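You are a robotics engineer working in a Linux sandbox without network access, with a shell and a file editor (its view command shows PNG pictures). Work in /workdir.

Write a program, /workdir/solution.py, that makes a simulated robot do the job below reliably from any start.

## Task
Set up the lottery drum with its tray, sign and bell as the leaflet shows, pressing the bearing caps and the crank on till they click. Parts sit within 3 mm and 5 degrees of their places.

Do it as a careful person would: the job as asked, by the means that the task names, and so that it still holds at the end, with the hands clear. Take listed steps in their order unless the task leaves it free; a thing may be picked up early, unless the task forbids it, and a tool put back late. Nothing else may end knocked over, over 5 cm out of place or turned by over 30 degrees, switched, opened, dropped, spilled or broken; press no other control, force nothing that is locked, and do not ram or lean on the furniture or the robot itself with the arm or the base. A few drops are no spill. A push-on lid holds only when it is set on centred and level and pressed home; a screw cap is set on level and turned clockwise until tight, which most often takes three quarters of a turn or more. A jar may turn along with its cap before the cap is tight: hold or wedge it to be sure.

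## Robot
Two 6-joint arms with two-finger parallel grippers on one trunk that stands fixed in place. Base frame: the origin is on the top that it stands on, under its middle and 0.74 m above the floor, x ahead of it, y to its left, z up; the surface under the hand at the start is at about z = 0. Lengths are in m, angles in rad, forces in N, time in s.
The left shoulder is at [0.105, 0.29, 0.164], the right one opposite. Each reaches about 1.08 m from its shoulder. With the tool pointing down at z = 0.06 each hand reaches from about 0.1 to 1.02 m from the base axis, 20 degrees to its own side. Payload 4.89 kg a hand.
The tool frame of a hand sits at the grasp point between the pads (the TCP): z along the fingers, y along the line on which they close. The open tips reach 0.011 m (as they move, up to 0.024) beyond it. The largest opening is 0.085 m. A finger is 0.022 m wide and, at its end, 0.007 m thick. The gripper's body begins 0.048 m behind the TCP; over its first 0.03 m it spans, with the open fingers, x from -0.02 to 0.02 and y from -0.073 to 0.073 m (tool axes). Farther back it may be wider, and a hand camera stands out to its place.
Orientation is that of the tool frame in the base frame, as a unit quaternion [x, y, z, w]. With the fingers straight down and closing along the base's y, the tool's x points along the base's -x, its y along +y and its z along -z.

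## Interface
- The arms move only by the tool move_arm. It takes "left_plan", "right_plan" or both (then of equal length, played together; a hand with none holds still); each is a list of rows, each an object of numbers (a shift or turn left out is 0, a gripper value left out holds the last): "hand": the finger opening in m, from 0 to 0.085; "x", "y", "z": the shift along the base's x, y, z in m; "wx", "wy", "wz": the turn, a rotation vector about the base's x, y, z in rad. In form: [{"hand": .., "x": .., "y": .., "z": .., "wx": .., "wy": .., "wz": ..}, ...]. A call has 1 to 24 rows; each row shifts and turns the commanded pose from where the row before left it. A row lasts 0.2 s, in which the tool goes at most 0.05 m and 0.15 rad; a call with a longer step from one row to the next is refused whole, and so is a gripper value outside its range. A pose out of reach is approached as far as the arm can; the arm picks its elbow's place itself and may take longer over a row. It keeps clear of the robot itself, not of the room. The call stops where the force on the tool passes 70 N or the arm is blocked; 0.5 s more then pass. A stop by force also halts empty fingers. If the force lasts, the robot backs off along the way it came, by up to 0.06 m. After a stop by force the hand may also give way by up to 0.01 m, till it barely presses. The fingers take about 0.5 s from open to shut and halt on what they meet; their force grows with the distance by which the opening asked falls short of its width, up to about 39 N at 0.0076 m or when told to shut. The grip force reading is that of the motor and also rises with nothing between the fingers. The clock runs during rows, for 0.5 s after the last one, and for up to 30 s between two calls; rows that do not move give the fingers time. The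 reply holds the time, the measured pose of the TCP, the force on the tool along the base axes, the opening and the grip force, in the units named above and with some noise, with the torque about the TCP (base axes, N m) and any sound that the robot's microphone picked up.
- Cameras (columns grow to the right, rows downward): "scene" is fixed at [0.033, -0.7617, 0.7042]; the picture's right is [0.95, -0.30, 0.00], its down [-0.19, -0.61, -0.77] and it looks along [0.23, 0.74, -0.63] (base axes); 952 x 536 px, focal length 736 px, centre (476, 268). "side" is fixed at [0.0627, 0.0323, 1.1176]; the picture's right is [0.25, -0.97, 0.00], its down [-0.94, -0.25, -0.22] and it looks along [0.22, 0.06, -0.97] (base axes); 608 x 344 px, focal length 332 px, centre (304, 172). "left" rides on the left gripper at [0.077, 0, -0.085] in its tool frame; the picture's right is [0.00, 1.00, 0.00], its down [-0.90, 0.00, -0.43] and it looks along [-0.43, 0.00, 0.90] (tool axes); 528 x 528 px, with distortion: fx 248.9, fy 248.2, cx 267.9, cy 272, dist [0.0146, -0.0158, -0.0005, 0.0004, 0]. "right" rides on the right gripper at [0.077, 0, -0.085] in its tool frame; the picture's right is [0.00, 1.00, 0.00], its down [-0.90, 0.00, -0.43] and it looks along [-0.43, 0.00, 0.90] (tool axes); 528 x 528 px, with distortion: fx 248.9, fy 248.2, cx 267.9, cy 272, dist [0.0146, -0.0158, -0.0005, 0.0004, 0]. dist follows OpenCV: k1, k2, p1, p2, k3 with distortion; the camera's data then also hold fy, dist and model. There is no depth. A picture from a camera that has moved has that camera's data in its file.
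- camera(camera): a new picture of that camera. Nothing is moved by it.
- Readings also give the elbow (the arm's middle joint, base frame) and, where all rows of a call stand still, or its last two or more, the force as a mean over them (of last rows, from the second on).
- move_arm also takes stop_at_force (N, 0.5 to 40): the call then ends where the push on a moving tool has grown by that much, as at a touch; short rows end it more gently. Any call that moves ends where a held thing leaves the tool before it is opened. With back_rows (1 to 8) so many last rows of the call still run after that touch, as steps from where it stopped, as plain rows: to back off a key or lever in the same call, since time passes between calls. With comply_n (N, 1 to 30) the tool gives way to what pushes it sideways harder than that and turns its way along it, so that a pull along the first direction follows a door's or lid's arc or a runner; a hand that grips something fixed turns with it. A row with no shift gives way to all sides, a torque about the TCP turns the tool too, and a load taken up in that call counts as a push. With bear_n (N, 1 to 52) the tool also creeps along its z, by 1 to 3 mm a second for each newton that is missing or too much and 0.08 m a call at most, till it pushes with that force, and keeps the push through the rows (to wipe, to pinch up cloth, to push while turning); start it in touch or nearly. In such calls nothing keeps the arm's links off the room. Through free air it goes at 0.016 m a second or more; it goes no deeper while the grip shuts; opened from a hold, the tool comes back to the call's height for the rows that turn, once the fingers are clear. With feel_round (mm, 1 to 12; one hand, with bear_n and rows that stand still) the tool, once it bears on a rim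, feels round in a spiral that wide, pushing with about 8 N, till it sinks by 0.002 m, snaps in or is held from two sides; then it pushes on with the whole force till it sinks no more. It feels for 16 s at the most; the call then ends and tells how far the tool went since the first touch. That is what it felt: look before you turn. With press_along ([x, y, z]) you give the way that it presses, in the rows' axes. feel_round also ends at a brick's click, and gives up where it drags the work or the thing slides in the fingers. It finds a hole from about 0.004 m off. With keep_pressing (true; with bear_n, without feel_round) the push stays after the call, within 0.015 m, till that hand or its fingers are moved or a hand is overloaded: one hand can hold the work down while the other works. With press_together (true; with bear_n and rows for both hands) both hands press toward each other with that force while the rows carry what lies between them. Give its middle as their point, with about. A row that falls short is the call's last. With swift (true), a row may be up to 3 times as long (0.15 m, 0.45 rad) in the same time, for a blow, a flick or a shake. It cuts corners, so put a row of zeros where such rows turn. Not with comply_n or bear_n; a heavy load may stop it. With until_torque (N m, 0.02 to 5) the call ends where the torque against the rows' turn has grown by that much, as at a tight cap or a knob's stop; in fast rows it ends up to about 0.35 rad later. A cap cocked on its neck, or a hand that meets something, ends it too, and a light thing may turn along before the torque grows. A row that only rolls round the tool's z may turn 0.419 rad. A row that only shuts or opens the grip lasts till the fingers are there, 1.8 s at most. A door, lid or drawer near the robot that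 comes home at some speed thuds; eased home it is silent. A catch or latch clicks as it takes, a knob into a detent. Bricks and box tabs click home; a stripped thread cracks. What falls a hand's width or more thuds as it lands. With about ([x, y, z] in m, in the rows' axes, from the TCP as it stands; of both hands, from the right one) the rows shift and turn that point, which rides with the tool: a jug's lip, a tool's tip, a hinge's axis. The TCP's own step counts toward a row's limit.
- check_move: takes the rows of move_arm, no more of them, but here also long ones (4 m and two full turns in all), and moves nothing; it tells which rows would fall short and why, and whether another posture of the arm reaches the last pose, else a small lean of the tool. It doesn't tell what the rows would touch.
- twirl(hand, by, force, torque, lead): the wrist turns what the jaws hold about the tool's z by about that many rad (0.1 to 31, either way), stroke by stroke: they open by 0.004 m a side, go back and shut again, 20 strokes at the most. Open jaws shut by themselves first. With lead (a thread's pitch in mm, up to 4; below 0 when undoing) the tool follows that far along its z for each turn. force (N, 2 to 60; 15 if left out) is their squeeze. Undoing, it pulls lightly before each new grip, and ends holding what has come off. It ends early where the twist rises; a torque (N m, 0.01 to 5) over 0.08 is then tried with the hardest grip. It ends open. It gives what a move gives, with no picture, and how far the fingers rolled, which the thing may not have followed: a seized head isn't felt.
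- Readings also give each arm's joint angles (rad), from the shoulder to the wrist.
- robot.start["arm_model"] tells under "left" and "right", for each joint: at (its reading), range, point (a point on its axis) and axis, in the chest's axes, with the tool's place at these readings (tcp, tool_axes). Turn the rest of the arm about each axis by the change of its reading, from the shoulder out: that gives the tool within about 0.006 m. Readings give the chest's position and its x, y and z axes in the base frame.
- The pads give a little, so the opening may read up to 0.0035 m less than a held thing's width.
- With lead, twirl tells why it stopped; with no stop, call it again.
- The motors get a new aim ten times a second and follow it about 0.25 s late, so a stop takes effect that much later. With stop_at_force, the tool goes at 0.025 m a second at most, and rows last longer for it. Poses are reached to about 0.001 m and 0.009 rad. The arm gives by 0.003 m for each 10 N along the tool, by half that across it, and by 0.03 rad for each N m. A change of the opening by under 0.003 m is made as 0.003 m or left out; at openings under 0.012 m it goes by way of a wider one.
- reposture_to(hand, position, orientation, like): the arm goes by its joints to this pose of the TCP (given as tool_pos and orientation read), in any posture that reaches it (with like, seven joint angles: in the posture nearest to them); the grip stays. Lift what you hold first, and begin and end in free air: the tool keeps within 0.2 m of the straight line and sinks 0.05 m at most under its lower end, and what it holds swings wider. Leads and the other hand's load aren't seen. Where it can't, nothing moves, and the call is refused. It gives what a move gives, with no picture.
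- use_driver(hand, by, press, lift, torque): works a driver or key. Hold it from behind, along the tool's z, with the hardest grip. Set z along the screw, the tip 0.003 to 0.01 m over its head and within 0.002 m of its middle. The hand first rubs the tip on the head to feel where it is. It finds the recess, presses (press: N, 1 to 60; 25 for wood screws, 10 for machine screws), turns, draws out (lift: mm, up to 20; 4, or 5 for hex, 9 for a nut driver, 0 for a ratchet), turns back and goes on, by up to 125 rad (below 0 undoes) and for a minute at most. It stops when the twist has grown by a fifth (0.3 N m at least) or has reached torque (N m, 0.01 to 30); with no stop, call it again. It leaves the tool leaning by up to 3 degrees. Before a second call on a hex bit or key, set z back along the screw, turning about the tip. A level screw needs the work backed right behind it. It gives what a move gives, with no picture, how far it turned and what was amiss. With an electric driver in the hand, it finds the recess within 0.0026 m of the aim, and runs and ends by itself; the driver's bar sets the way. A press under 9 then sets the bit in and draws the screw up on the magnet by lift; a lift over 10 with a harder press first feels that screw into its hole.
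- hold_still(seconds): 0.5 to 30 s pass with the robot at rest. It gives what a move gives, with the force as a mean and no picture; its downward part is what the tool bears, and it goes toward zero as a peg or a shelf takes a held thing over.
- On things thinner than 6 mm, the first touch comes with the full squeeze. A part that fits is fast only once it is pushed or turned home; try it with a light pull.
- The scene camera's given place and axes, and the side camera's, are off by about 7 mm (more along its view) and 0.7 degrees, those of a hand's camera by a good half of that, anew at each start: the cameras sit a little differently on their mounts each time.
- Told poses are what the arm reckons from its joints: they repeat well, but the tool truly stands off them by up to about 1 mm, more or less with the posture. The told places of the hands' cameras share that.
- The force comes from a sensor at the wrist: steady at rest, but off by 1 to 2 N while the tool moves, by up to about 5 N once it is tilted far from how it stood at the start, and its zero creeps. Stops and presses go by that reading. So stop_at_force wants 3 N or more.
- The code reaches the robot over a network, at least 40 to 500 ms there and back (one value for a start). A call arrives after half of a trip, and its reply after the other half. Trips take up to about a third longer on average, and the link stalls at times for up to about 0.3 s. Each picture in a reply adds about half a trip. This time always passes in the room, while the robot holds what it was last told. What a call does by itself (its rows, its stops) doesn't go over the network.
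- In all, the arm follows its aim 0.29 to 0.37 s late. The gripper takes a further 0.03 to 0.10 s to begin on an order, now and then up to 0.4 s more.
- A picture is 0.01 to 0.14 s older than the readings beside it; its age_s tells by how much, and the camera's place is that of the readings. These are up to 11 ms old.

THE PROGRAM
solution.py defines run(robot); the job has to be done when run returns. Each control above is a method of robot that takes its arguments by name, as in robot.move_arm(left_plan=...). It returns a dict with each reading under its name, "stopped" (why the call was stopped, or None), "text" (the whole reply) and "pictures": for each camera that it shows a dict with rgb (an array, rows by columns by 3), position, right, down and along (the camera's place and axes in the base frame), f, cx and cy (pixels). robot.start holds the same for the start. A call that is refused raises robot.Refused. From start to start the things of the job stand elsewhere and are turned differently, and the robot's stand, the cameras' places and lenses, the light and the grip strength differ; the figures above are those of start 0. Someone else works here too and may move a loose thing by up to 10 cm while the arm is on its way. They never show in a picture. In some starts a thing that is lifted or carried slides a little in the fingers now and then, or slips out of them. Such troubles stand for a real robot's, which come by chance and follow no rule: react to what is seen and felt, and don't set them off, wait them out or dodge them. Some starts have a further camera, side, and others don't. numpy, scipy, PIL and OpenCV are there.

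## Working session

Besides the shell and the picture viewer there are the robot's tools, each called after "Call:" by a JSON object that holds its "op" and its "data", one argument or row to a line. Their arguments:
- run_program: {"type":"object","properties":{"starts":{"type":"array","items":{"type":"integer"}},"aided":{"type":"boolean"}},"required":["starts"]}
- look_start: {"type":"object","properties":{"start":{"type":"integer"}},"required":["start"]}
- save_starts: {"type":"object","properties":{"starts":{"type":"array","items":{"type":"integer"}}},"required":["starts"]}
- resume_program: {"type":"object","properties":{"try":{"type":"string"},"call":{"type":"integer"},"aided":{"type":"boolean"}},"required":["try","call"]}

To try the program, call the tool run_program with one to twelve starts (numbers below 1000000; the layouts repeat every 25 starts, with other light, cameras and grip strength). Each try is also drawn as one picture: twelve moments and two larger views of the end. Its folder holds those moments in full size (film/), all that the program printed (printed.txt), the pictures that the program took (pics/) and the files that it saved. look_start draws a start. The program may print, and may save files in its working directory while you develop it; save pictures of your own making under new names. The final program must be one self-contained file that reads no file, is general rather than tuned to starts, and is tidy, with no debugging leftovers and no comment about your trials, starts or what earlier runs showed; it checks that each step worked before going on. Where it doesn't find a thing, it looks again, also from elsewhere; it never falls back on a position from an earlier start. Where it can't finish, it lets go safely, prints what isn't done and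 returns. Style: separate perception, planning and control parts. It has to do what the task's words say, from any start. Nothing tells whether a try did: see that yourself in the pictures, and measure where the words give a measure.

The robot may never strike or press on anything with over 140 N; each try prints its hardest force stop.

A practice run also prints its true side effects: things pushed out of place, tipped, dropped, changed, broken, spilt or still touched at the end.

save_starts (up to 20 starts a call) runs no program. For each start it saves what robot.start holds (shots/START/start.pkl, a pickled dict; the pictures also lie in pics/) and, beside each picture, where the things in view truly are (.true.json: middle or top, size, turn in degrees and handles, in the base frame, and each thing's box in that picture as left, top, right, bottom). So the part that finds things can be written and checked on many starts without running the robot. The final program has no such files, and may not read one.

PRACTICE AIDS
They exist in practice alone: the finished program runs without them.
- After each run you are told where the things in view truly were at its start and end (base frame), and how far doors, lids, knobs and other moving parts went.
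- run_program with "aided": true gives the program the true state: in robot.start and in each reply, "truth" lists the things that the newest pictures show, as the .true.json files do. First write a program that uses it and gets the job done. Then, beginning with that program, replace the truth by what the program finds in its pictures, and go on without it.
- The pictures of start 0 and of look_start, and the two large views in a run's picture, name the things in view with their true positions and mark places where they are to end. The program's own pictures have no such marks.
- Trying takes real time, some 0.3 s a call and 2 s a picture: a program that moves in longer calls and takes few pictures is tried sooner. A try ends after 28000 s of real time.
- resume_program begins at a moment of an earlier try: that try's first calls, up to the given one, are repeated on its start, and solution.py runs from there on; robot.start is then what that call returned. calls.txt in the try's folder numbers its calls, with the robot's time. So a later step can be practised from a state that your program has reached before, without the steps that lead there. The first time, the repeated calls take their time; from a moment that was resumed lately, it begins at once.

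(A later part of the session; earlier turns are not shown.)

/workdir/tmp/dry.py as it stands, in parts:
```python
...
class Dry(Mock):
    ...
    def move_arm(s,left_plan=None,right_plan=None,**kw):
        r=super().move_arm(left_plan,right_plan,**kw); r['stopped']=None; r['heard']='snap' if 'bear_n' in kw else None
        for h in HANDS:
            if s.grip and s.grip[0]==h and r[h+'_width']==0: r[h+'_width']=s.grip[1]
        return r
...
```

```bash
cd /workdir && cat exp/trace.py exp/drops.py exp/d1.py; cat build.py; cat tmp/par.sh
```

```text
import pickle,time,traceback,os
np.set_printoptions(precision=2,suppress=True,linewidth=200)
NAMES={'lottery drum base':'base','drum post':'post','prize sign':'sign','post rack':'rack','ball tray':'tray','bearing cap':'cap','hand bell':'bell','lottery drum':'drum','drum crank':'crank','lottery drum leaflet':'leaflet'}
KNOWN={'text','pictures','truth','clock','chest position','chest axes'}|{h+'_'+k for h in HANDS for k in('tool_pos','orientation','wrist_force','moment','width','gripper_force','joint angles','elbow')}
def six(D): return np.r_[D[:3,3]*1000,Rotation.from_matrix(D[:3,:3]).as_rotvec()/DEG].round(1)
def brief(r):
    return ' | '.join((a+': '+str(b))[:260] for a,b in r.items() if a not in KNOWN and b and 'joints allow' not in a and 'mean force' not in a and not a.startswith('stopped in')).replace("the force on the tool changed by as much as was asked; the commanded pose now lies on the row's line, as far along as the tool got",'force')
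class G: limit=3600; cpu=900; wall=4500; w0=time.time(); n=0; clock=0; last=[]; job=None; depth=0; pics=0; t0=time.process_time()
_print=print
def say(*a):
    with open('trace.txt','a') as f: _print('%4d %4.0fs'%(G.n,G.clock)+' '*G.depth,*a,file=f)
def print(*a): say('PRINT',*a); _print('%d %.0fs'%(G.n,G.clock),*a)
class Spy:
    def __init__(s,robot): s.r=robot; s.start=robot.start; s.Refused=robot.Refused
    def __getattr__(s,k):
        f=getattr(s.r,k)
        def g(**kw):
            if G.clock>G.limit or time.process_time()-G.t0>G.cpu or time.time()-G.w0>G.wall: raise RuntimeError('time limit')
            G.n+=1; r=f(**kw); G.clock=r.get('clock',G.clock)
            if k=='camera':
                G.pics+=1; G.last=[t for t in r.get('truth') or [] if isinstance(t,dict) and 'centre' in t]
            if k=='move_arm' and (r['stopped'] and not(kw.get('stop_at_force')==6 and 'as much as was asked' in r['stopped'] and len(kw.get('left_plan') or kw['right_plan'])>13) or r.get('heard') or 'bear_n' in kw):
                say('  >',{a:b for a,b in kw.items() if 'plan' not in a and a!='press_along'},brief(r),*[np.array(r[h+'_wrist_force']) for h in HANDS if h+'_plan' in kw])
            return r
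        return g
def truth(*kinds):
    sc=G.job.scene; B=inverse(sc.poses['base'])
    for t in G.last:
        if NAMES.get(t['name']) in kinds: say('  truth',NAMES[t['name']],(place(B,t['centre'])*1000).round(1),'yaw',round(wrap(t['yaw']*DEG-heading(sc.poses['base']))/DEG,1),'tilt',t['tilt'],t['foot_top_z'])
def arg(a):
    if isinstance(a,str): return a
    if isinstance(a,Carry): return '%s w%.0f/%.0f slant %.0f cost %.2f'%(a.hand,a.grasp.width*1e3,a.opening*1e3,slant(a.target@a.grasp.tool)/DEG,a.cost)
    if isinstance(a,np.ndarray): return str((a[:3,3] if a.ndim==2 else a).round(3))+(' %.0fdeg'%(heading(a)/DEG) if a.ndim==2 else '')
    if isinstance(a,(float,np.floating)): return '%.3f'%a
    return ''
def wrap_method(cls,name,before=True,after=None):
    f=getattr(cls,name)
    def g(s,*a,**k):
        if before: say(name,*filter(None,map(arg,a)))
        G.depth+=1
        try: r=f(s,*a,**k)
        except Trouble as e:
            say('! %s: %s'%(name,e)); raise
        finally: G.depth-=1
        if after: after(s,r,*a)
        return r
    setattr(cls,name,g)
def wrap_func(name,after):
    f=globals()[name]
    def g(*a,**k):
        t=time.process_time(); r=f(*a,**k); after(r,time.process_time()-t,*a); return r
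    globals()[name]=g
_measure=Lookout.measure
def measure(s,name,views):
    old=s.scene.poses[name]; shape=kind_of(name).shape
    try: _measure(s,name,views)
    finally:
        say('  measured',name,six(inverse(old)@s.scene.poses[name]),np.round(likeness(shape,s.scene.poses[name],views,s.scene.bodies(name)),2))
        if name=='base': truth('base')
Lookout.measure=measure
wrap_method(Lookout,'find'); wrap_method(Lookout,'_closer',True,lambda s,r,*a: say('  closer %.2f'%r[0],arg(r[1])))
LOG={}
_view=Pilot.view
def view(s,hand,picture=None):
    v=_view(s,hand,picture); v.n=G.n
    LOG[G.n,hand]=dict(hand=hand,read={k:x for k,x in s.arms.reading.items() if k not in('pictures','truth','arm_model')},mount=s.mounts[hand].copy(),poses=dict(s.scene.poses),holders=dict(s.scene.holders),loads={h:l and (l.name,l.pose,l.gripped,tuple(l.grasp),l.target) for h,l in s.loads.items()},truth=G.last)
    return v
Pilot.view=view
wrap_method(Lookout,'_search',False,lambda s,r,name,views,*a_: say('  search',name,len(views),*['%.2f%s'%(a,arg(b)) for a,b in r[:4]]))
wrap_method(Lookout,'look_at',False,lambda s,r,p,*a: say('  looked at',p.round(2),'from',r.eye.round(2)))
wrap_method(Lookout,'_calibrate',False,lambda s,r,h: say('  mount',h,six(s.pilot.mounts[h])))
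_shows=Lookout.shows
def shows(s,name,views):
    r=_shows(s,name,views)
    if r<0.55 or s.scene.holders[name]: say('  shows',name,round(r,2),round(likeness(kind_of(name).shape,s.scene.poses[name],views,s.scene.bodies(name))[1],2))
    if s.scene.holders[name]: truth(name.split()[0])
    return r
Lookout.shows=shows
wrap_method(Lookout,'drum_roll',False,lambda s,r,*a:(say('  drum roll',round(r/DEG,1)),truth('drum','crank')))
for m in 'pick set_down seat press_cap press_crank turn_drum drag'.split(): wrap_method(Fitter,m)
wrap_method(Pilot,'go_over',False); wrap_method(Pilot,'shun'); wrap_method(Pilot,'go_to_best',False)
_track=Fitter._track
def track(s,hand,views):
    t=time.process_time(); r=_track(s,hand,views); new=s.pilot.loads[hand]; T=s.arms.pose(hand)
    if new:
        c=place(T@new.pose,new.shape.centre)
        tr=[(((np.array(t['centre'])-c)*1000).round(1),t['tilt']) for t in G.last if NAMES.get(t['name'])==new.name.split()[0] and np.linalg.norm(c-t['centre'])<0.04]
        say('  slid',six(new.pose@inverse(new.gripped))[:3],'w %.1f'%(s.arms.opening(hand)*1e3),'truth-model',*tr,'%.1fs'%(time.process_time()-t))
    return r
Fitter._track=track
wrap_func('between_pads',lambda r,t,*a: say('  between fingers %.2f'%r))
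def inseat(s,hand):
    l=s.pilot.loads[hand]; return (place(inverse(s.scene.poses['base'])@s.arms.pose(hand)@l.pose,(0,0,0))-STEPS[l.name].seat[:3,3])*1000
def _pecked(s,r,hand,rel,out):
    l=s.pilot.loads[hand]; say('  peck',((rel-STEPS[l.name].seat)[:2,3]*1000).round(1),'-> %.1f'%(r*1000),inseat(s,hand).round(1)[:2],'F',(s.arms.force(hand)@s.scene.poses['base'][:3,:3]).round(1))
wrap_method(Fitter,'_peck',False,_pecked)
wrap_method(Fitter,'_slide_in',False)
wrap_method(Fitter,'_push_on',False,lambda s,r,*a: say('  home',r))
def _crept(s,r,hand,step,zero,stand):
    B=G.job.scene.poses['base'][:3,:3]
    say('  crept %.1f'%(step@B[:,0]*1000),inseat(G.job.fitter,hand).round(1),'F',((s.force(hand)-zero)@B).round(1),'helper',((s.pose(OTHER[hand])-stand)[:3,3]@B*1000).round(1),'w %.1f'%(s.opening(hand)*1e3))
wrap_method(Arms,'creep',False,_crept)
wrap_func('plan_carry',lambda r,t,*a: t>3 and say('  plan_carry',r and arg(r),'%.1fs'%t))
wrap_func('plan_relay',lambda r,t,*a: say('  plan_relay',r and arg(r),'%.1fs'%t))
wrap_func('plan_drag',lambda r,t,*a: say('  plan_drag',r and (r.hand,r.way),'%.1fs'%t))
wrap_func('hatch_contrasts',lambda r,t,*a: say('  hatch',r))
wrap_method(Lookout,'_right_way_up',False,lambda s,r,name,pose,views: say('  way up %.2f -> %.2f'%(pose[2,2],r[2,2])))
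wrap_func('plan_stroke',lambda r,t,*a: say('  stroke',r and (r.hand,round(r.angle/DEG)),'%.1fs'%t))
wrap_func('search_roll',lambda r,t,*a: say('  roll score %.2f %.1fs'%(r[0],t)))
def save(tag):
    j=G.job; sc=j.scene
    say('== checkpoint',tag,'cpu %.0f'%(time.process_time()-G.t0),'pics',G.pics)
    pickle.dump(dict(n=G.n,scene=vars(sc),mounts=j.pilot.mounts,aim=j.arms.aim,clicked=j.clicked,loads={h:l and (l.name,l.pose,l.gripped,tuple(l.grasp),l.target) for h,l in j.pilot.loads.items()}),open('%04d.pkl'%G.n,'wb'))
_persist=Job.persist
def persist(s,title,action):
    save('before '+title); return _persist(s,title,action)
Job.persist=persist
_init=Job.__init__
RESUME=None
def init(s,robot):
    _init(s,robot); G.job=s
    if RESUME:
        D=pickle.load(open(RESUME,'rb')); G.n=D['n']; vars(s.scene).update(D['scene']); s.pilot.mounts,s.arms.aim,s.clicked=D['mounts'],D['aim'],D['clicked']
        s.pilot.loads={h:l and Load(kind_of(l[0]).shape,l[1],l[2],l[0],Grasp(*l[3]),l[4]) for h,l in D['loads'].items()}; s.pilot.least_pans.clear()
        s.lookout.survey=lambda:None
Job.__init__=init
_run=run
def run(robot):
    try: _run(Spy(robot))
    except RuntimeError as e: print(e)
    except Exception: print(traceback.format_exc())
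    pickle.dump(LOG,open('views.pkl','wb'))
    print('END %d calls %.0fs cpu %.0f'%(G.n,G.clock,time.process_time()-G.t0),'pics',G.pics)
# test harness: lets a part go somewhere on its route, to exercise the recovery
DROP={}   # name -> how many drops are left
class DG: rng=None
_follow=Arms.follow
def follow(s,hand,poses,rooms,opening=None):
    load=G.job.pilot.loads[hand]
    if load and DROP.get(load.name) and len(poses)>12 and traceback.extract_stack()[-4].name=='_approach':
        DROP[load.name]-=1; u=DG.rng.uniform(0.03,1.0); k=max(2,int(u*len(poses)))
        play=s.play
        def last(plans,opening=None,**o):
            rows=plans[hand]
            if len(rows)>20: play({hand:rows[:-20]}); rows=rows[-20:]
            R=s._rows(hand,rows); R[max(len(R)-2,0)]['hand']=float(min(load.grasp.width+0.005,WIDEST)); s.reading=s.robot.move_arm(**{hand+'_plan':R+[{}]*3}); s.aim[hand]=rows[-1]
        s.play=last
        try: _follow(s,hand,poses[:k],rooms[:k])
        finally: del s.play
        say('INJECTED DROP',load.name,'at %.2f'%u,place(s.pose(hand)@load.pose,load.shape.centre).round(3))
        s.set_fingers(hand,0.0)
        raise Trouble('the hand lost its hold')
    return _follow(s,hand,poses,rooms,opening)
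Arms.follow=follow
_run2=run
def run(robot):
    seed=int(abs(robot.start['left_tool_pos'][0]*1e4+robot.start['pictures']['left']['f']*1e3)); DG.rng=np.random.default_rng(seed)
    for name in ['sign',DG.rng.choice(['post 1','post 2','bell']),DG.rng.choice(['drum','cap 1','cap 2'])]: DROP[str(name)]=1
    print('drops',*DROP)
    _run2(robot)
import sys,glob
files=sys.argv[1:] or sorted(glob.glob('/workdir/src/*.py'))
open('/workdir/solution.py','w').write('\n'.join(open(f).read() for f in files))
#!/bin/bash
# usage: par.sh script n...
s=$1; shift
printf '%s\n' "$@" | OMP_NUM_THREADS=1 xargs -P 2 -I{} sh -c "timeout 280 python $s {} > /workdir/tmp/par_{}.txt 2>&1 || echo {} TIMEOUT >> /workdir/tmp/par_{}.txt"
for n in "$@"; do cat /workdir/tmp/par_$n.txt; rm /workdir/tmp/par_$n.txt; done
```

```bash
cd /workdir && sed -i "s/r\[h+'_width'\]==0: r/r[h+'_width']<s.grip[1]: r/" tmp/dry.py && sed -i 's/limit=3600; cpu=900; wall=4500/limit=4200; cpu=1400; wall=5000/' exp/trace.py && cat tmp/t52.py && time tmp/par.sh tmp/t52.py 0 1 2 3 4 5 6 7 8 9 10 11 100 101 102 103 | cut -c1-260
```

```text
exec(open('/workdir/tmp/dry.py').read())
np.set_printoptions(precision=2,suppress=True,linewidth=200)
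ATTEMPTS=2
_pr=plan_route
def plan_route(space,a,b,w,load=None,lowest=0):
    r=_pr(space,a,b,w,load,lowest)
    if r is None and 'park' in [f.name for f in traceback.extract_stack()]: LOGS.append('np')
    elif r is None:
        print('NO ROUTE',space.hand,LOGS[-1:],'pans',np.array(space.pans),'w',round(w,3),'load',load and load.name,[f.name for f in traceback.extract_stack()[-6:-1]])
        for q in(a,b):
            p,h,room=_rise(space,q,w,load,lowest); print('   ',q,forward(space.hand,q)[0][0][:3,3],why(space,q,w,load),'rise to %.2f'%h[-1],why(space,p[-1],w,load))
        print('    other',JOB.arms.joints(OTHER[space.hand]),JOB.arms.pose(OTHER[space.hand])[:3,3])
        G[0]+=1
        if G[0]>8: raise SystemExit
    return r
_cd=Pilot.come_down
def cd(s,hand,goal):
    try: _cd(s,hand,goal)
    except Trouble:
        q=reach_all(hand,between(s.arms.aim[hand],goal)); print('NO WAY DOWN',hand,s.arms.aim[hand][:3,3],goal[:3,3],q is not None and why(s.space(hand),q,s.arms.opening(hand),s.loads[hand])); raise
Pilot.come_down=cd
_f=Job.lay_ready
def fe(s,name,targets,lo):
    try: return _f(s,name,targets,lo)
    except Trouble as e:
        if 'no hand can take' in str(e):
            print('PICK',name,s.scene.poses[name][:3,3]); explain(s,name,s.scene.poses[name],3); print('SEAT',targets[0][:3,3]); explain(s,name,targets[0],3); raise SystemExit
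        raise
Job.lay_ready=fe
G=[0]
for n in map(int,sys.argv[1:]):
    G[0]=0; print('==',n)
    try: dry(n)
    except SystemExit: pass
== 0
0 OK sim 559 cpu 14 post 1:l/12/0-0°/0.4 post 2:l/12/0-0°/0.1 tray:r/50/0-0°/1.1 drum:r/54/0-0°/0.1 cap 1:l/37/15-15°/1.6 cap 2:l/37/15-15°/1.5 roll -81 crank:r/22/0-9°/0.7 roll 0 sign:l/6/0-0°/0.1 bell:r/16/0-0°/0.1 roll 0
== 1
1 OK sim 546 cpu 18 post 1:r/12/0-0°/0.7 post 2:r/12/0-0°/0.4 tray:r/70/0-0°/1.5 drum:r/54/0-0°/0.3 cap 1:r/37/15-15°/1.7 cap 2:r/37/15-15°/1.9 roll -81 crank:l/22/0-9°/1.0 roll -0 sign:r/6/0-0°/0.5 bell:r/16/0-0°/0.0 roll -0
== 2
2 OK sim 593 cpu 21 post 1:l/12/0-0°/0.4 post 2:l/12/0-0°/0.1 tray:r/50/0-0°/1.2 drum:r/54/0-0°/0.2 cap 1:r/19/0-0°/1.6 cap 1:r/37/15-15°/1.5 cap 2:l/37/15-15°/1.5 roll -81 crank:r/22/0-9°/0.8 roll -0 sign:l/6/0-0°/0.1 bell:r/16/0-0°/0.3 roll -0
== 3
3 OK sim 604 cpu 28 post 1:r/12/0-0°/0.7 post 2:r/12/0-0°/0.4 tray:r/70/0-0°/2.0 drum:r/54/0-0°/0.2 cap 1:r/37/15-15°/1.8 cap 2:r/37/15-15°/1.7 roll -99 crank:l/22/0-9°/1.0 roll -0 sign:r/6/0-0°/0.4 bell:l/16/15-15°/1.2 np roll -0
== 4
4 OK sim 626 cpu 39 post 1:r/12/0-0°/0.7 post 2:l/12/0-0°/0.1 tray:l/70/15-15°/2.4 drum:r/54/0-0°/0.1 cap 1:r/37/15-15°/1.7 cap 2:l/37/15-15°/1.6 roll -117 crank:l/22/0-27°/1.1 roll -0 sign:r/6/0-0°/0.5 bell:l/16/0-0°/0.6 roll -0
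== 5
5 OK sim 581 cpu 15 post 1:l/12/0-0°/0.3 post 2:l/12/0-0°/0.0 tray:l/50/0-0°/1.0 drum:r/54/0-0°/0.3 cap 1:l/37/15-15°/1.4 cap 2:r/37/15-15°/1.9 roll -81 crank:r/22/0-9°/0.8 roll 0 sign:l/6/0-0°/0.1 bell:l/16/0-0°/0.2 roll 0
== 6
6 OK sim 560 cpu 18 post 1:l/12/0-0°/0.5 post 2:l/12/0-0°/0.2 tray:l/50/0-0°/1.2 drum:r/54/0-0°/0.1 cap 1:r/37/15-15°/1.9 cap 2:l/37/15-15°/1.5 roll -99 crank:l/22/0-9°/0.9 roll 0 sign:l/6/0-0°/0.2 bell:l/16/0-0°/0.8 roll 0
== 7
7 OK sim 561 cpu 17 post 1:l/12/0-0°/0.4 post 2:l/12/0-0°/0.1 tray:r/50/0-0°/1.3 drum:r/54/0-0°/0.2 cap 1:l/37/30-30°/2.2 cap 2:l/37/15-15°/1.4 roll -81 crank:r/22/0-9°/0.7 roll 0 sign:l/6/0-0°/0.2 bell:r/16/15-15°/0.8 roll 0
== 8
8 OK sim 579 cpu 17 post 1:l/12/0-0°/0.5 post 2:l/12/0-0°/0.1 tray:r/50/0-0°/1.6 drum:r/54/0-0°/0.2 cap 1:l/37/15-15°/1.4 cap 2:l/37/15-15°/1.7 roll -81 crank:r/22/0-9°/0.8 roll 0 sign:l/6/0-0°/0.2 bell:r/16/0-0°/0.2 roll 0
== 9
9 OK sim 598 cpu 37 post 1:l/12/0-0°/0.5 post 2:l/12/0-0°/0.2 tray:r/50/0-0°/1.3 drum:r/54/0-0°/0.2 cap 1:l/37/15-15°/1.5 cap 2:l/37/15-15°/1.6 roll -81 np np np np crank:l/22/0-9°/1.1 roll 0 sign:l/6/0-0°/0.3 bell:l/16/15-15°/2.0 roll 0
== 10
10 OK sim 602 cpu 28 post 1:l/12/0-0°/0.5 post 2:l/12/0-0°/0.1 tray:r/50/0-0°/1.2 drum:r/54/0-0°/0.1 cap 1:r/37/15-15°/1.7 cap 2:r/37/15-15°/1.8 roll -81 np crank:l/22/0-9°/0.9 roll -0 sign:r/6/0-0°/0.5 bell:l/16/0-0°/0.4 roll -0
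== 11
11 OK sim 558 cpu 14 post 1:l/12/0-0°/0.5 post 2:l/12/0-0°/0.1 tray:l/50/0-0°/1.1 drum:r/54/0-0°/0.2 cap 1:l/37/15-15°/1.5 cap 2:l/37/15-15°/1.5 roll -81 crank:l/22/0-9°/0.9 roll -0 sign:l/6/0-0°/0.2 bell:l/16/0-0°/0.6 roll -0
== 100
100 OK sim 569 cpu 16 post 1:r/12/0-0°/0.8 post 2:r/12/0-0°/0.5 tray:r/70/15-15°/2.5 drum:r/54/0-0°/0.2 cap 1:r/37/15-15°/2.3 cap 2:l/37/15-15°/1.5 roll -81 crank:r/22/0-9°/0.8 roll -0 sign:r/6/0-0°/0.7 bell:r/16/0-0°/0.5 roll -0
== 101
101 OK sim 535 cpu 18 post 1:l/12/0-0°/0.4 post 2:l/12/0-0°/0.1 tray:l/50/15-15°/2.0 drum:r/54/0-0°/0.3 cap 1:l/37/15-15°/1.5 cap 2:r/37/15-15°/2.1 roll -99 crank:l/22/0-9°/1.0 roll -0 sign:l/6/15-15°/0.7 bell:l/16/0-0°/0.2 roll -0
== 102
102 OK sim 560 cpu 17 post 1:l/12/0-0°/0.4 post 2:l/12/0-0°/0.1 tray:r/50/0-0°/1.2 drum:r/54/0-0°/0.1 cap 1:r/37/15-15°/1.8 cap 2:l/37/45-45°/2.6 roll -81 crank:r/22/0-9°/0.7 roll 0 sign:l/6/0-0°/0.1 bell:l/16/0-0°/0.9 roll 0
== 103
103 OK sim 562 cpu 20 post 1:l/12/0-0°/0.4 post 2:l/12/0-0°/0.1 tray:r/50/15-15°/2.4 drum:r/54/0-0°/0.2 cap 1:l/37/15-15°/1.3 cap 2:l/37/15-15°/1.6 roll -81 crank:r/22/15-17°/1.5 roll -0 sign:l/6/0-0°/0.3 bell:r/16/15-15°/0.9 roll -0
real	3m0.707s
user	5m41.714s
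sys	0m1.126s
```

```bash
cd /workdir && cat src/g_lookout.py src/i_job.py
```

```text
# Likeness from which a thing counts as found without a closer look, after one, for want of a better, and as worth a look.
SURE, CONFIRMED, FAIR, LIKELY = 0.62, 0.5, 0.45, 0.36
WIDE_LOOK, SEARCH_LOOK, NEAR_LOOK = 0.36, 0.28, 0.17
# Seen from the leaflet: the part of the table on which the kit lies, and the spots at which to look for it.
KIT_AREA, KIT_EDGE, TABLE_FRONT, TABLE_BACK = Area(shift(-0.29, 0.035), (0.33, 0.5)), -0.43, -0.7, 0.08
SPOTS = ((-0.26, -0.22), (-0.26, 0.28), (-0.48, 0.14), (-0.12, 0.33), (-0.42, 0.42), (-0.48, -0.18), (-0.3, 0.03), (-0.1, -0.3))


class Lookout:
    """Finds the things with the hands' cameras and keeps the scene up to date."""

    def __init__(self, pilot):
        self.pilot, self.arms, self.scene = pilot, pilot.arms, pilot.scene
        self.hatch_known = False

    def kit_area(self):
        return KIT_AREA._replace(middle=self.scene.poses["leaflet"] @ KIT_AREA.middle)

    def spots(self):
        return [place(self.scene.poses["leaflet"], (x, y, 0.02)) for x, y in SPOTS]

    def look_at(self, point, height, left_out=(), earlier=(), side=None):
        """A new view of a point from a height, from a given side or from another one than some earlier views."""
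        bodies = self.scene.bodies(*left_out) + [(MAST, SAME), (ARM_FEET, SAME)]
        hands = [hand for hand in HANDS if not self.pilot.loads[hand]]
        hand, _ = self.pilot.go_to_best(hands, *looks_at(point, height, bodies, [view.eye for view in earlier], side), WIDEST)
        return self.pilot.view(hand)

    def survey(self):
        """Finds the leaflet, the walls and all things of the kit, and calibrates the cameras on the base."""
        arms, pilot, scene = self.arms, self.pilot, self.scene
        views = [pilot.view(hand, arms.robot.start["pictures"].get(hand)) for hand in HANDS]
        arms.nudge({hand: (0.45 - arms.aim[hand][2, 3]) * Z for hand in HANDS}, 8)
        views += [pilot.view(hand) for hand in HANDS]
        views += self._find_leaflet()
        scene.walls = walls_around(scene.poses["leaflet"], views)
        views += [self.look_at(spot, WIDE_LOOK) for spot in self.spots()[:2]]
        self.find("base", views, sure=CONFIRMED)
        for hand in sorted(HANDS, key=lambda hand: arms.pose(hand)[2, 3]):
            views += self._calibrate(hand)
        for name in ("rack", "drum", "bell", "tray", "crank", "cap 1", "cap 2"):
            with contextlib.suppress(Trouble):
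                self.find(name, views)
            if name == "bell":
                pilot.least_pans.clear()

    def _find_leaflet(self):
        views = []
        for y, tilt in ((-0.14, 20), (-0.02, 20), (-0.25, 30), (0.08, 30)):
            poses = [shift(x, y + aside, 0.42) @ turn(-tilt * DEG * Y) @ DOWN for x in (0.36, 0.33) for aside in (0, -0.05, -0.1)]
            free = rank_poses(self.pilot.space("right"), poses, 0.1 * np.arange(6), self.arms.joints("right"), WIDEST)
            if free:
                self.pilot.go("right", min(free, key=first)[1])
                views.append(self.pilot.view("right"))
                score, pose = search_leaflet(views)
                if score > 0.45:
                    self.scene.add("leaflet", pose)
                    return views
        raise Trouble("the leaflet is not to be seen")

    def _calibrate(self, hand):
        """Corrects where a hand's camera sits, from three views of the base that differ by a roll of the wrist."""
        base, views = self.scene.poses["base"], []
        poses = [shift(*base[:2, 3] + (x, y), 0.27) @ DOWN for x in (-0.04, 0, 0.04, 0.08, 0.12) for y in (-0.04, 0, 0.04)]
        self.pilot.go_to_best([hand], poses, [5 * np.linalg.norm(pose[:2, 3] - base[:2, 3]) for pose in poses])
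        posture = self.arms.joints(hand)
        for roll in (-1.9, 0.0, 1.9) if posture[5] < 0 else (1.9, 0.0, -1.9):
            with contextlib.suppress(Trouble):
                self.pilot.go(hand, np.r_[posture[:5], roll])
            views.append(self.pilot.view(hand))
        others = self.scene.bodies("base")
        self.scene.move("base", fit(BASE, base, views, others, reaches=(10, 6, 3, 2.5), calibrate=True))
        return views

    def _sought(self, name):
        """The shape to look for under a name, and the things that may hide it."""
        scene = self.scene
        shape = scene.whole(name) if name in scene.poses else FULL_RACK if name == "rack" else kind_of(name).shape
        return shape, self.scene.bodies(*scene.group(name)) + [(MAST, SAME), (ARM_FEET, SAME)]

    def _may_have_fallen(self, name):
        return name in STEPS and name in self.scene.poses

    def _weighed(self, name, found, views):
        """Some likely poses of a thing, best first, with their likeness lowered by how odd each would be."""
        scene, (shape, others), weighed = self.scene, self._sought(name), []
        for score, pose in found:
            x, y, _ = place(inverse(scene.poses["leaflet"]) @ pose, shape.centre)
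            if TABLE_FRONT < x < TABLE_BACK and (y > KIT_EDGE or name in scene.poses):
                toppled = pose[2, :3] @ scene.poses.get(name, pose)[2, :3] < 0.9
                odds = credit(shape, pose, views, others) * (1 - 0.2 * (y < KIT_EDGE)) * (1 - 0.04 * toppled)
                weighed.append((score * odds, pose))
        return sorted(weighed, key=first, reverse=True)

    def _search(self, name, views, area):
        """Likely poses of a thing, with all that sits on it, in an area."""
        (shape, others), kind, fallen = self._sought(name), kind_of(name), self._may_have_fallen(name)
        rests = headings(kind.rests if fallen else kind.rests[:1], kind.twins if shape is kind.shape else [SAME])
        found = search(shape, rests, views, area, others, *[self.scene.floor] * fallen)
        for niche in self.scene.niches(name) if fallen else []:
            found.append(judged(shape, niche, best_views(views, shape, place(niche, shape.centre), 4), others, SEATED))
        return self._weighed(name, found, views)

    def _closer(self, name, pose):
        """Looks at a likely pose from several sides.  Gives the likeness of the best pose there, that pose and the views."""
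        (shape, others), fallen = self._sought(name), self._may_have_fallen(name)
        point, views = place(pose, shape.centre), []
        for _ in range(2 + fallen):
            views.append(self.look_at(point, NEAR_LOOK + 0.1 * (shape.radius > 0.08), self.scene.group(name), views))
        found = self._search(name, views, Area(shift(*point[:2]), (0.03 + shape.radius,) * 2))
        more = [polish(shape, pose, views, others)]
        if fallen:
            more += [(score - 0.04, tumbled) for score, tumbled in search_tumbled(shape, views, point, others)]
        score, pose = max(found + self._weighed(name, more, views), key=first, default=(0.0, pose))
        return score, self._right_way_up(name, pose, views) if fallen and score > LIKELY else pose, views

    def _right_way_up(self, name, pose, views):
        """A hollow part has the same outline when upside down: gives the pose in which its closed end looks plain."""
        shape, others = self._sought(name)
        if shape not in CLOSED_ENDS:
            return pose
        end, options = CLOSED_ENDS[shape], []
        for option in (pose, pose @ turn(np.pi * Y, shape.centre)):
            side = option[:3, :3] @ end.normal
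            if side[2] > -0.3 and not hollowness(end, option, views, others):
                with contextlib.suppress(Trouble):
                    views.append(self.look_at(place(pose, shape.centre), NEAR_LOOK, [name], side=side))
            options.append((min(hollowness(end, option, views, others), default=0.41 - 0.27 * abs(side[2])), option))
        return min(options, key=first)[1]

    def _leads(self, name, views):
        """Looks for a thing where it was last and then all over the table, and gives its likely poses one by one.

        A part that leans on something looks little like one that lies flat, so after each round come some faint leads.
        """
        scene, shape, fallen, followed = self.scene, kind_of(name).shape, self._may_have_fallen(name), []
        rounds = [[None], self.spots()[2:]] if views else [self.spots()]
        if name in scene.poses:
            last = place(scene.poses[name], shape.centre) * (1, 1, 0) + 0.02 * Z
            rounds = [[last, last], sorted(self.spots(), key=lambda spot: np.linalg.norm(spot - last))]

        def fresh(found, least):
            for score, pose in sorted(found, key=first, reverse=True):
                point = place(pose, shape.centre)
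                if score > least and all(np.linalg.norm(point - old) > max(0.025, 0.8 * shape.radius * fallen)
                                         or score > faint + 0.2 for faint, old in followed):
                    followed.append((score, point))
                    yield score, pose

        leads = []
        for spots in rounds:
            for spot in spots:
                with contextlib.suppress(Trouble):
                    if spot is not None:
                        views.append(self.look_at(spot, SEARCH_LOOK, scene.group(name), views[-2:]))
                    found = self._search(name, views, self.kit_area() if spot is None else Area(shift(*spot[:2]), (0.2, 0.2)))
                    yield from itertools.islice(fresh(found, LIKELY), 4 - 2 * fallen)
                    leads += found
            yield from itertools.islice(fresh(leads, 0.06 if fallen else LIKELY), 2 + len(spots) // 2)

    def find(self, name, views=None, sure=SURE):
        """Follows the leads to a thing until the pictures confirm one; failing that, takes the best if it is fair."""
        views, best = [] if views is None else views, (FAIR, None)
        plainness = 0.1 * name.startswith("cap")  # many things look a little like a cap
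        for score, pose in self._leads(name, views):
            with contextlib.suppress(Trouble):
                if score < sure + plainness:
                    score, pose, close = self._closer(name, pose)
                    views += close
                best = max(best, (score, pose), key=first)
            if best[0] > CONFIRMED + 1.5 * plainness + 0.03 * self._may_have_fallen(name):
                break
        if best[1] is None:
            raise Trouble(f"the {name} is not to be found")
        self._enter(name, best[1])

    def _enter(self, name, pose):
        scene = self.scene
        seated = self._may_have_fallen(name) and scene.sits(name, pose)
        if name == "drum":
            self.hatch_known = not self._may_have_fallen(name)
        if name in scene.poses:
            scene.move(name, pose)
        elif name == "rack":
            for part, seat in RACK_PLACES.items():
                scene.add(part, pose @ seat, "rack")
        scene.add(name, pose, ("drum" if name == "crank" else "base") if seated else None)
        scene.doubtful.discard(name)
        if seated:
            scene.centre(name)

    def clear_doubts(self):
        """Finds again what was not where it had been."""
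        scene = self.scene
        for name in [name for name in ("base", "rack", *STEPS) if name in scene.doubtful and name in scene.poses]:
            if scene.holders[name]:
                self.find("rack" if scene.holders[name] == "rack" else "base")
                if self.shows(name, self.views_of(name, 2)) > LIKELY:
                    scene.doubtful.discard(name)
                    continue
            self.find(name, sure=1.0)

    def views_of(self, name, count):
        shape, pose, views = kind_of(name).shape, self.scene.poses[name], []
        top = place(pose, shape.corners)[:, 2].max()
        for _ in range(count):
            views.append(self.look_at(place(pose, shape.centre), max(top + 0.08, NEAR_LOOK), self.scene.group(name), views))
        return views

    def shows(self, name, views):
        """How well some views show a thing at the place where it is taken to be.  The sign may lean in its slot."""
        poses = [self.scene.poses[name] @ turn(lean * DEG * X) for lean in ((0, -3, 3) if name == "sign" else (0,))]
        return max(judged(kind_of(name).shape, pose, views, self.scene.bodies(name), SEATED)[0] for pose in poses)

    def confirm(self, name, views):
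        """Makes sure that a part sits in its place; where some views leave a doubt, by two close ones."""
        if self.shows(name, views) < CONFIRMED and self.shows(name, self.views_of(name, 2)) < LIKELY:
            self.scene.doubtful.add(name)
            raise Trouble(f"the {name} is not to be seen in its place")

    def measure(self, name, views):
        """Takes a thing's exact pose from close views."""
        shape, others = kind_of(name).shape, self.scene.bodies(name)
        score, pose = judged(shape, self.scene.poses[name], views, others, LYING, (7, 4, 2.5))
        for way in (X, -X, Y, -Y) if score < SURE else ():
            better, shifted = judged(shape, shift(*9 * MM * way) @ pose, views, others, LYING, (13, 7, 4, 2.5))
            if better > score + 0.05:
                score, pose = better, shifted
        if score < LIKELY:
            self.scene.doubtful.add(name)
            raise Trouble(f"the {name} is not where it was")
        self.scene.move(name, pose)

    def review(self, view):
        """Checks the loose things in a view, and follows up those that have been moved."""
        scene, moved = self.scene, []
        for name in [name for name, holder in scene.holders.items() if holder is None and name != "leaflet"]:
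            shape, pose, others = kind_of(name).shape, scene.poses[name], self.scene.bodies(name)
            if likeness(shape, pose, [view], others)[1] < 0.3 or self.shows(name, [view]) > LIKELY:
                continue
            for score, found in self._search(name, [view], Area(shift(*pose[:2, 3]), (0.13, 0.13)))[:1]:
                if score > CONFIRMED + 0.1 and np.linalg.norm(place(found, shape.centre) - place(pose, shape.centre)) > 4 * MM:
                    scene.move(name, found)
                    moved.append(name)
        if moved:
            raise Trouble(f"the {' and the '.join(moved)} had been moved")

    def drum_roll(self, span):
        """Looks how far the mounted drum is turned from where the leaflet shows it.  An unseen hatch is taken to be below."""
        scene, views = self.scene, self.views_of("drum", 2)
        self.measure("base", views)
        others = self.scene.bodies(*scene.group("drum"))
        score, pose = search_roll(scene.whole("drum"), scene.seat("drum") @ turn(scene.roll_of("drum") * X), views, others, span)
        if score < LIKELY:
            raise Trouble("the drum is not to be seen on its posts")
        if not self.hatch_known and "crank" not in scene.group("drum"):
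            contrasts, faces = hatch_contrasts(pose, views), pose @ DRUM_FACES
            self.hatch_known = contrasts.max() > 0.08
            pose = faces[np.argmax(contrasts if self.hatch_known else -faces[:, 2, 2])]
        scene.move("drum", pose)
        scene.centre("drum")
        return scene.roll_of("drum")

# =============================================================================
# The job
# =============================================================================

ATTEMPTS = 8
CRANK_ROLLS = np.array([81, -81, 99, -99, 63, -63, 117, -117]) * DEG  # turns at which the drum lies still on its posts


class Job:
    """Goes through the leaflet's steps in order, and tries a step anew when it has gone wrong."""

    def __init__(self, robot):
        self.arms, self.scene = Arms(robot), Scene()
        self.pilot = Pilot(self.arms, self.scene)
        self.lookout = Lookout(self.pilot)
        self.fitter = Fitter(self.lookout)
        self.clicked = set()

    def seated(self, name):
        return self.scene.holders.get(name) in ("base", "drum") and name not in self.scene.doubtful

    def done(self, name):
        return self.seated(name) and (name in self.clicked or not name.startswith("cap"))

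    def holder(self, name):
        return next((hand for hand, load in self.pilot.loads.items() if load and load.name == name), None)

    def bodies(self, name):
        return self.pilot.obstacles(name) + [(ARM_FEET, SAME)]

    def stops(self, name):
        area = self.lookout.kit_area()._replace(reach=(0.2, 0.36))
        return free_stops(kind_of(name), grid_of(area, 0.02).reshape(-1, 3), self.bodies(name))

    def pick(self, name, carry):
        with self.pilot.working_at(carry.hand, self.scene.poses[name] @ carry.grasp.tool):
            self.fitter.pick(name, carry)

    def put(self, skill, hand, target):
        with self.pilot.working_at(hand, target @ inverse(self.pilot.loads[hand].pose)):
            skill(hand, target)

    def put_aside(self, hand):
        load = self.pilot.loads[hand]
        for stops in self.stops(load.name):
            stop = plan_put(self.pilot.space(hand, alone=True), load, stops)
            if stop is not None:
                return self.put(self.fitter.set_down, hand, stop)
        raise Trouble(f"there is no place to set the {load.name} down")

    def lay_ready(self, name, targets, leads_on):
        """Gives a carry of a part to one of the targets.  Where there is none, the part is first moved elsewhere."""
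        scene, kind = self.scene, kind_of(name)
        fitting = grasps_of(kind.shape, kind.grips)
        for _ in range(5):
            spaces, pose = self.pilot.spaces(name), scene.poses[name]
            if carry := plan_carry(spaces, kind.shape, fitting, pose, targets, leads_on):
                return carry
            if not (fitting := usable(spaces, kind.shape, fitting, targets, leads_on)):
                scene.doubtful.add("base")
                raise Trouble("no hand has room at its place")
            if relay := plan_relay(spaces, kind, fitting, pose, targets, self.stops(name), leads_on):
                self.pick(name, relay)
                self.put(self.fitter.set_down, relay.hand, relay.target)
            elif not scene.holders[name] and (drag := plan_drag(spaces, kind.shape, pose, self.bodies(name))):
                with self.pilot.working_at(drag.hand, drag.tool):
                    self.fitter.drag(name, drag)
            else:
                break
            self.lookout.clear_doubts()
        scene.doubtful.add(name)
        self.pilot.leeway += 0.03
        raise Trouble("no hand can take it to its place")

    def fetch(self, name, targets, leads_on):
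        """Gets a part into a hand that can take it to one of the targets.  Gives that hand and target."""
        for _ in range(3):
            if not self.holder(name):
                self.pick(name, self.lay_ready(name, targets, leads_on))
            hand = self.holder(name)
            target = plan_put(self.pilot.space(hand, alone=True), self.pilot.loads[hand], targets, leads_on)
            if target is not None:
                return hand, target
            self.put_aside(hand)
            self.lookout.clear_doubts()
        raise Trouble("it does not lie right in the hand")

    def fit_part(self, name):
        clicks = self.arms.clicks
        if not self.seated(name):
            targets = [self.scene.seat(name) @ twin for twin in kind_of(name).twins]
            hand, target = self.fetch(name, targets, anyhow)
            self.put(self.fitter.seat, hand, target)
            if not name.startswith("cap"):
                self.lookout.confirm(name, [self.pilot.view(hand)])
        if name.startswith("cap"):
            if self.arms.clicks == clicks:
                self.fitter.press_cap(name)
            self.clicked.add(name)

    def fit_crank(self):
        """The crank goes on with its arm about level, so the drum is first turned to match."""
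        scene = self.scene

        def targets(rolls):
            return [scene.seat("crank") @ turn(roll * X) for roll in rolls]

        def backing(hand, target, tool):
            base, spaces = scene.poses["base"], self.pilot.spaces("crank")
            return plan_backing(spaces[hand], backings(spaces[OTHER[hand]], base), base, target, tool)

        def backed(*way):
            return backing(*way) is not None

        rolls = CRANK_ROLLS
        if not self.holder("crank"):
            carry = self.lay_ready("crank", targets(rolls), backed)
            self.fitter.turn_drum(rotation_between(SAME, inverse(scene.seat("crank")) @ carry.target)[0], 20 * DEG, 3.5 * DEG)
        if np.abs(rolls - scene.roll_of("drum")).min() < 10 * DEG:
            rolls = [scene.roll_of("drum")]
        hand, target = self.fetch("crank", targets(rolls), backed)
        stand = backing(hand, target, target @ inverse(self.pilot.loads[hand].pose))
        with self.pilot.working_at(OTHER[hand], stand):
            self.fitter.press_crank(hand, target, stand)
        swing = -0.5 * scene.roll_of("crank")  # the crank's weight turns the drum part of the way back
        scene.move("drum", scene.poses["drum"] @ turn(swing * X))

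    def level_drum(self):
        """Turns the drum until its hatch is on top, as the leaflet shows it, and sees that the crank is on."""
        self.fitter.turn_drum(0.0, 50 * DEG, 2.5 * DEG)
        self.lookout.confirm("crank", [self.pilot.view(hand) for hand in HANDS])

    def inspect(self):
        """Looks whether the loose parts still sit in their places."""
        views = self.lookout.views_of("base", 2)
        self.lookout.measure("base", views)
        for name in ("tray", "sign", "bell"):
            if self.seated(name):
                self.lookout.confirm(name, views)
        self.fitter.turn_drum(0.0, 20 * DEG, 3.5 * DEG)

    def persist(self, title, action):
        """Tries an action until it works.  A part that will not go to its place is set down and gripped anew."""
        misfit = False
        for attempt in range(ATTEMPTS):
            try:
                self.fitter.note_drops()
                if self.holder(title) and (misfit or attempt % 3 == 2):
                    self.put_aside(self.holder(title))
                self.lookout.clear_doubts()
                return action()
            except Trouble as trouble:
                print(f"{title}: {trouble}.")
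                misfit = isinstance(trouble, Misfit)
        if not self.done(title):
            raise Trouble(f"gave up on the {title}")

    def do_step(self, name):
        source = "rack" if name in RACK_PLACES else name
        if source not in self.scene.poses and not self.holder(name):
            self.lookout.find(source)
        if name != "crank":
            self.fit_part(name)
        elif not self.seated(name):
            self.fit_crank()
        if name == "crank":
            self.level_drum()

    def assemble(self):
        self.lookout.survey()
        for _ in range(3):
            for name in STEPS:
                if not self.done(name):
                    self.persist(name, functools.partial(self.do_step, name))
            self.persist("last look", self.inspect)
            if all(map(self.done, STEPS)):
                return

    def withdraw(self):
        """Sets down what is still held and takes both hands clear."""
        self.fitter.note_drops()
        for hand in HANDS:
            with contextlib.suppress(Trouble):
                if self.pilot.loads[hand]:
                    self.put_aside(hand)
        for hand in 2 * sorted(HANDS, key=lambda hand: self.arms.pose(hand)[2, 3]):
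            with contextlib.suppress(Trouble):
                self.pilot.park(hand)


def run(robot):
    job = Job(robot)
    try:
        job.assemble()
    except Trouble as trouble:
        print(f"Stopped: {trouble}.")
    job.withdraw()
    missing = [name for name in STEPS if not job.done(name)]
    print(f"Not done: {', '.join(missing)}." if missing else "The lottery drum is set up.")
```

```bash
cd /workdir && time tmp/par.sh tmp/t70.py 0 1 2 3 4 5 | cut -c1-300
```

```text
0 post 1 tilt   0 [0.46 0.19 0.07] OK   1s l/12/0-0°/0.2 
0 tray   tilt   0 [ 0.18 -0.04  0.01] OK   1s r/50/0-0°/1.1 
0 cap 1  tilt  90 [0.4  0.15 0.01] OK   7s l/37/0-0°/1.0 l/37/45-45°/2.8 
0 sign   tilt   7 [0.4  0.35 0.06] OK   1s l/6/7-0°/0.3 
0 bell   tilt 101 [ 0.42 -0.33  0.02] OK   9s r/13/26-75°/3.1 r/16/0-0°/0.2 
0 crank  tilt  90 [ 0.38 -0.14  0.02] OK   6s roll 99 r/22/33-17°/1.5 roll -0 
0 drum   tilt 149 [0.37 0.22 0.05] OK   5s l/54/59-0°/1.3 r/54/0-0°/0.3 
0 post 2 tilt  76 [0.49 0.23 0.03] OK   1s l/30/32-45°/2.5 
0 cap 2 collides
1 post 1 tilt   0 [0.22 0.16 0.07] OK   1s r/12/0-0°/0.7 
1 cap 1  tilt   0 [0.44 0.15 0.01] OK   2s l/37/15-15°/1.9 
1 sign   tilt  90 [ 0.3  -0.24  0.  ] OK   4s l/50/45-45°/5.3 r/6/0-0°/0.1 
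1 crank  tilt  90 [ 0.24 -0.17  0.01] OK   40s drag[ 2 -3] roll 117 l/22/0-27°/1.2 roll 0 
1 drum   tilt  34 [ 0.28 -0.54  0.07] OK   6s r/54/59-0°/1.5 l/54/0-0°/0.2 
2 post 1 tilt   0 [0.4  0.28 0.07] OK   1s l/12/0-0°/0.4 
2 tray   tilt   0 [0.12 0.19 0.01] OK   1s r/50/0-0°/1.2 
2 cap 1 collides
2 sign   tilt  90 [0.42 0.31 0.03] OK   13s l/50/25-15°/3.4 r/50/30-60°/4.8 r/6/0-0°/0.2 
2 bell   tilt   0 [ 0.16 -0.11  0.05] OK   1s r/16/0-0°/0.2 
2 crank  tilt  90 [ 0.23 -0.17  0.01] OK   4s roll -99 r/22/0-9°/0.8 roll 0 
2 drum   tilt 149 [ 0.51 -0.23  0.05] OK   4s r/54/58-0°/1.4 r/54/0-0°/0.2 
2 post 2 tilt  99 [0.6  0.33 0.02] OK   12s drag[-3  1] l/30/30-30°/3.0 r/30/45-45°/4.0 
2 cap 2  tilt   0 [0.25 0.29 0.01] OK   2s r/37/15-15°/1.8 
3 post 1 tilt   0 [0.28 0.15 0.07] OK   1s r/12/0-0°/1.0 
3 sign   tilt 150 [0.44 0.22 0.06] OK   9s r/6/30-30°/2.4 l/6/45-45°/2.3 
3 bell   tilt 101 [ 0.41 -0.12  0.02] OK   77s l/13/9-4°/0.8 l/13/42-60°/2.8 l/16/0-0°/0.4 
3 crank  tilt  90 [ 0.01 -0.21  0.01] OK   6s roll -99 l/22/0-9°/0.9 roll -0 
3 drum   tilt  90 [ 0.28 -0.13  0.09] OK   1s r/54/0-0°/0.2 
3 post 2 tilt 101 [0.19 0.11 0.02] OK   7s r/30/11-0°/2.1 l/30/45-45°/4.2 
3 cap 2  tilt  90 [ 0.25 -0.04  0.03] FAIL 17s cap 2: no hand can take it to its place. cap 2: no hand can take it to its place. 
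4 post 1 tilt  90 [0.45 0.09 0.03] OK   5s l/30/0-0°/1.8 l/30/45-45°/4.2 
4 cap 1  tilt   0 [0.12 0.15 0.01] OK   2s r/37/15-15°/1.7 
4 sign   tilt   0 [0.24 0.31 0.06] OK   1s r/6/0-0°/0.5 
4 bell   tilt 101 [ 0.19 -0.56  0.02] OK   40s r/16/19-19°/2.2 l/13/30-75°/3.6 r/16/0-0°/0.3 
4 crank  tilt  90 [ 0.11 -0.21  0.01] OK   9s roll 81 l/22/0-9°/0.9 roll 0 
4 drum   tilt  90 [ 0.43 -0.22  0.07] OK   1s r/54/0-0°/0.1 
4 post 2 tilt 103 [0.37 0.19 0.02] OK   13s l/30/18-30°/3.4 l/30/30-60°/4.6 l/12/0-0°/0.1 
4 cap 2  tilt   0 [ 0.23 -0.05  0.01] OK   2s l/37/15-15°/1.6 
5 post 1 tilt   0 [0.51 0.39 0.07] OK   1s l/12/0-0°/0.3 
5 tray   tilt  90 [0.45 0.81 0.02] OK   12s drag[ -5 -20] l/70/60-30°/3.3 r/50/0-0°/1.1 tray: there is no free way for the left hand. 
5 cap 1  tilt  90 [0.45 0.44 0.01] OK   5s l/37/0-0°/0.7 l/37/45-45°/2.7 
5 sign   tilt  90 [ 0.4   0.38 -0.  ] OK   39s drag[-2  4] l/50/0-0°/1.9 l/50/30-60°/4.9 l/6/0-0°/0.3 
5 bell   tilt 101 [ 0.07 -0.01  0.02] FAIL 29s bell: no hand can take it to its place. bell: no hand can take it to its place. 
5 crank  tilt  90 [0.12 0.12 0.01] OK   6s roll -99 r/22/0-9°/0.8 roll -0 
5 drum   tilt  18 [0.44 0.05 0.05] OK   5s l/10/42-52°/6.5 r/54/0-0°/0.3 
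5 post 2 tilt  51 [0.57 0.41 0.08] OK   4s l/12/7-45°/1.3 r/12/0-0°/0.8 
5 cap 2  tilt   0 [0.38 0.29 0.03] OK   6s l/19/15-15°/1.9 r/37/15-15°/1.5 
real	4m8.978s
user	6m55.877s
sys	0m0.527s
```

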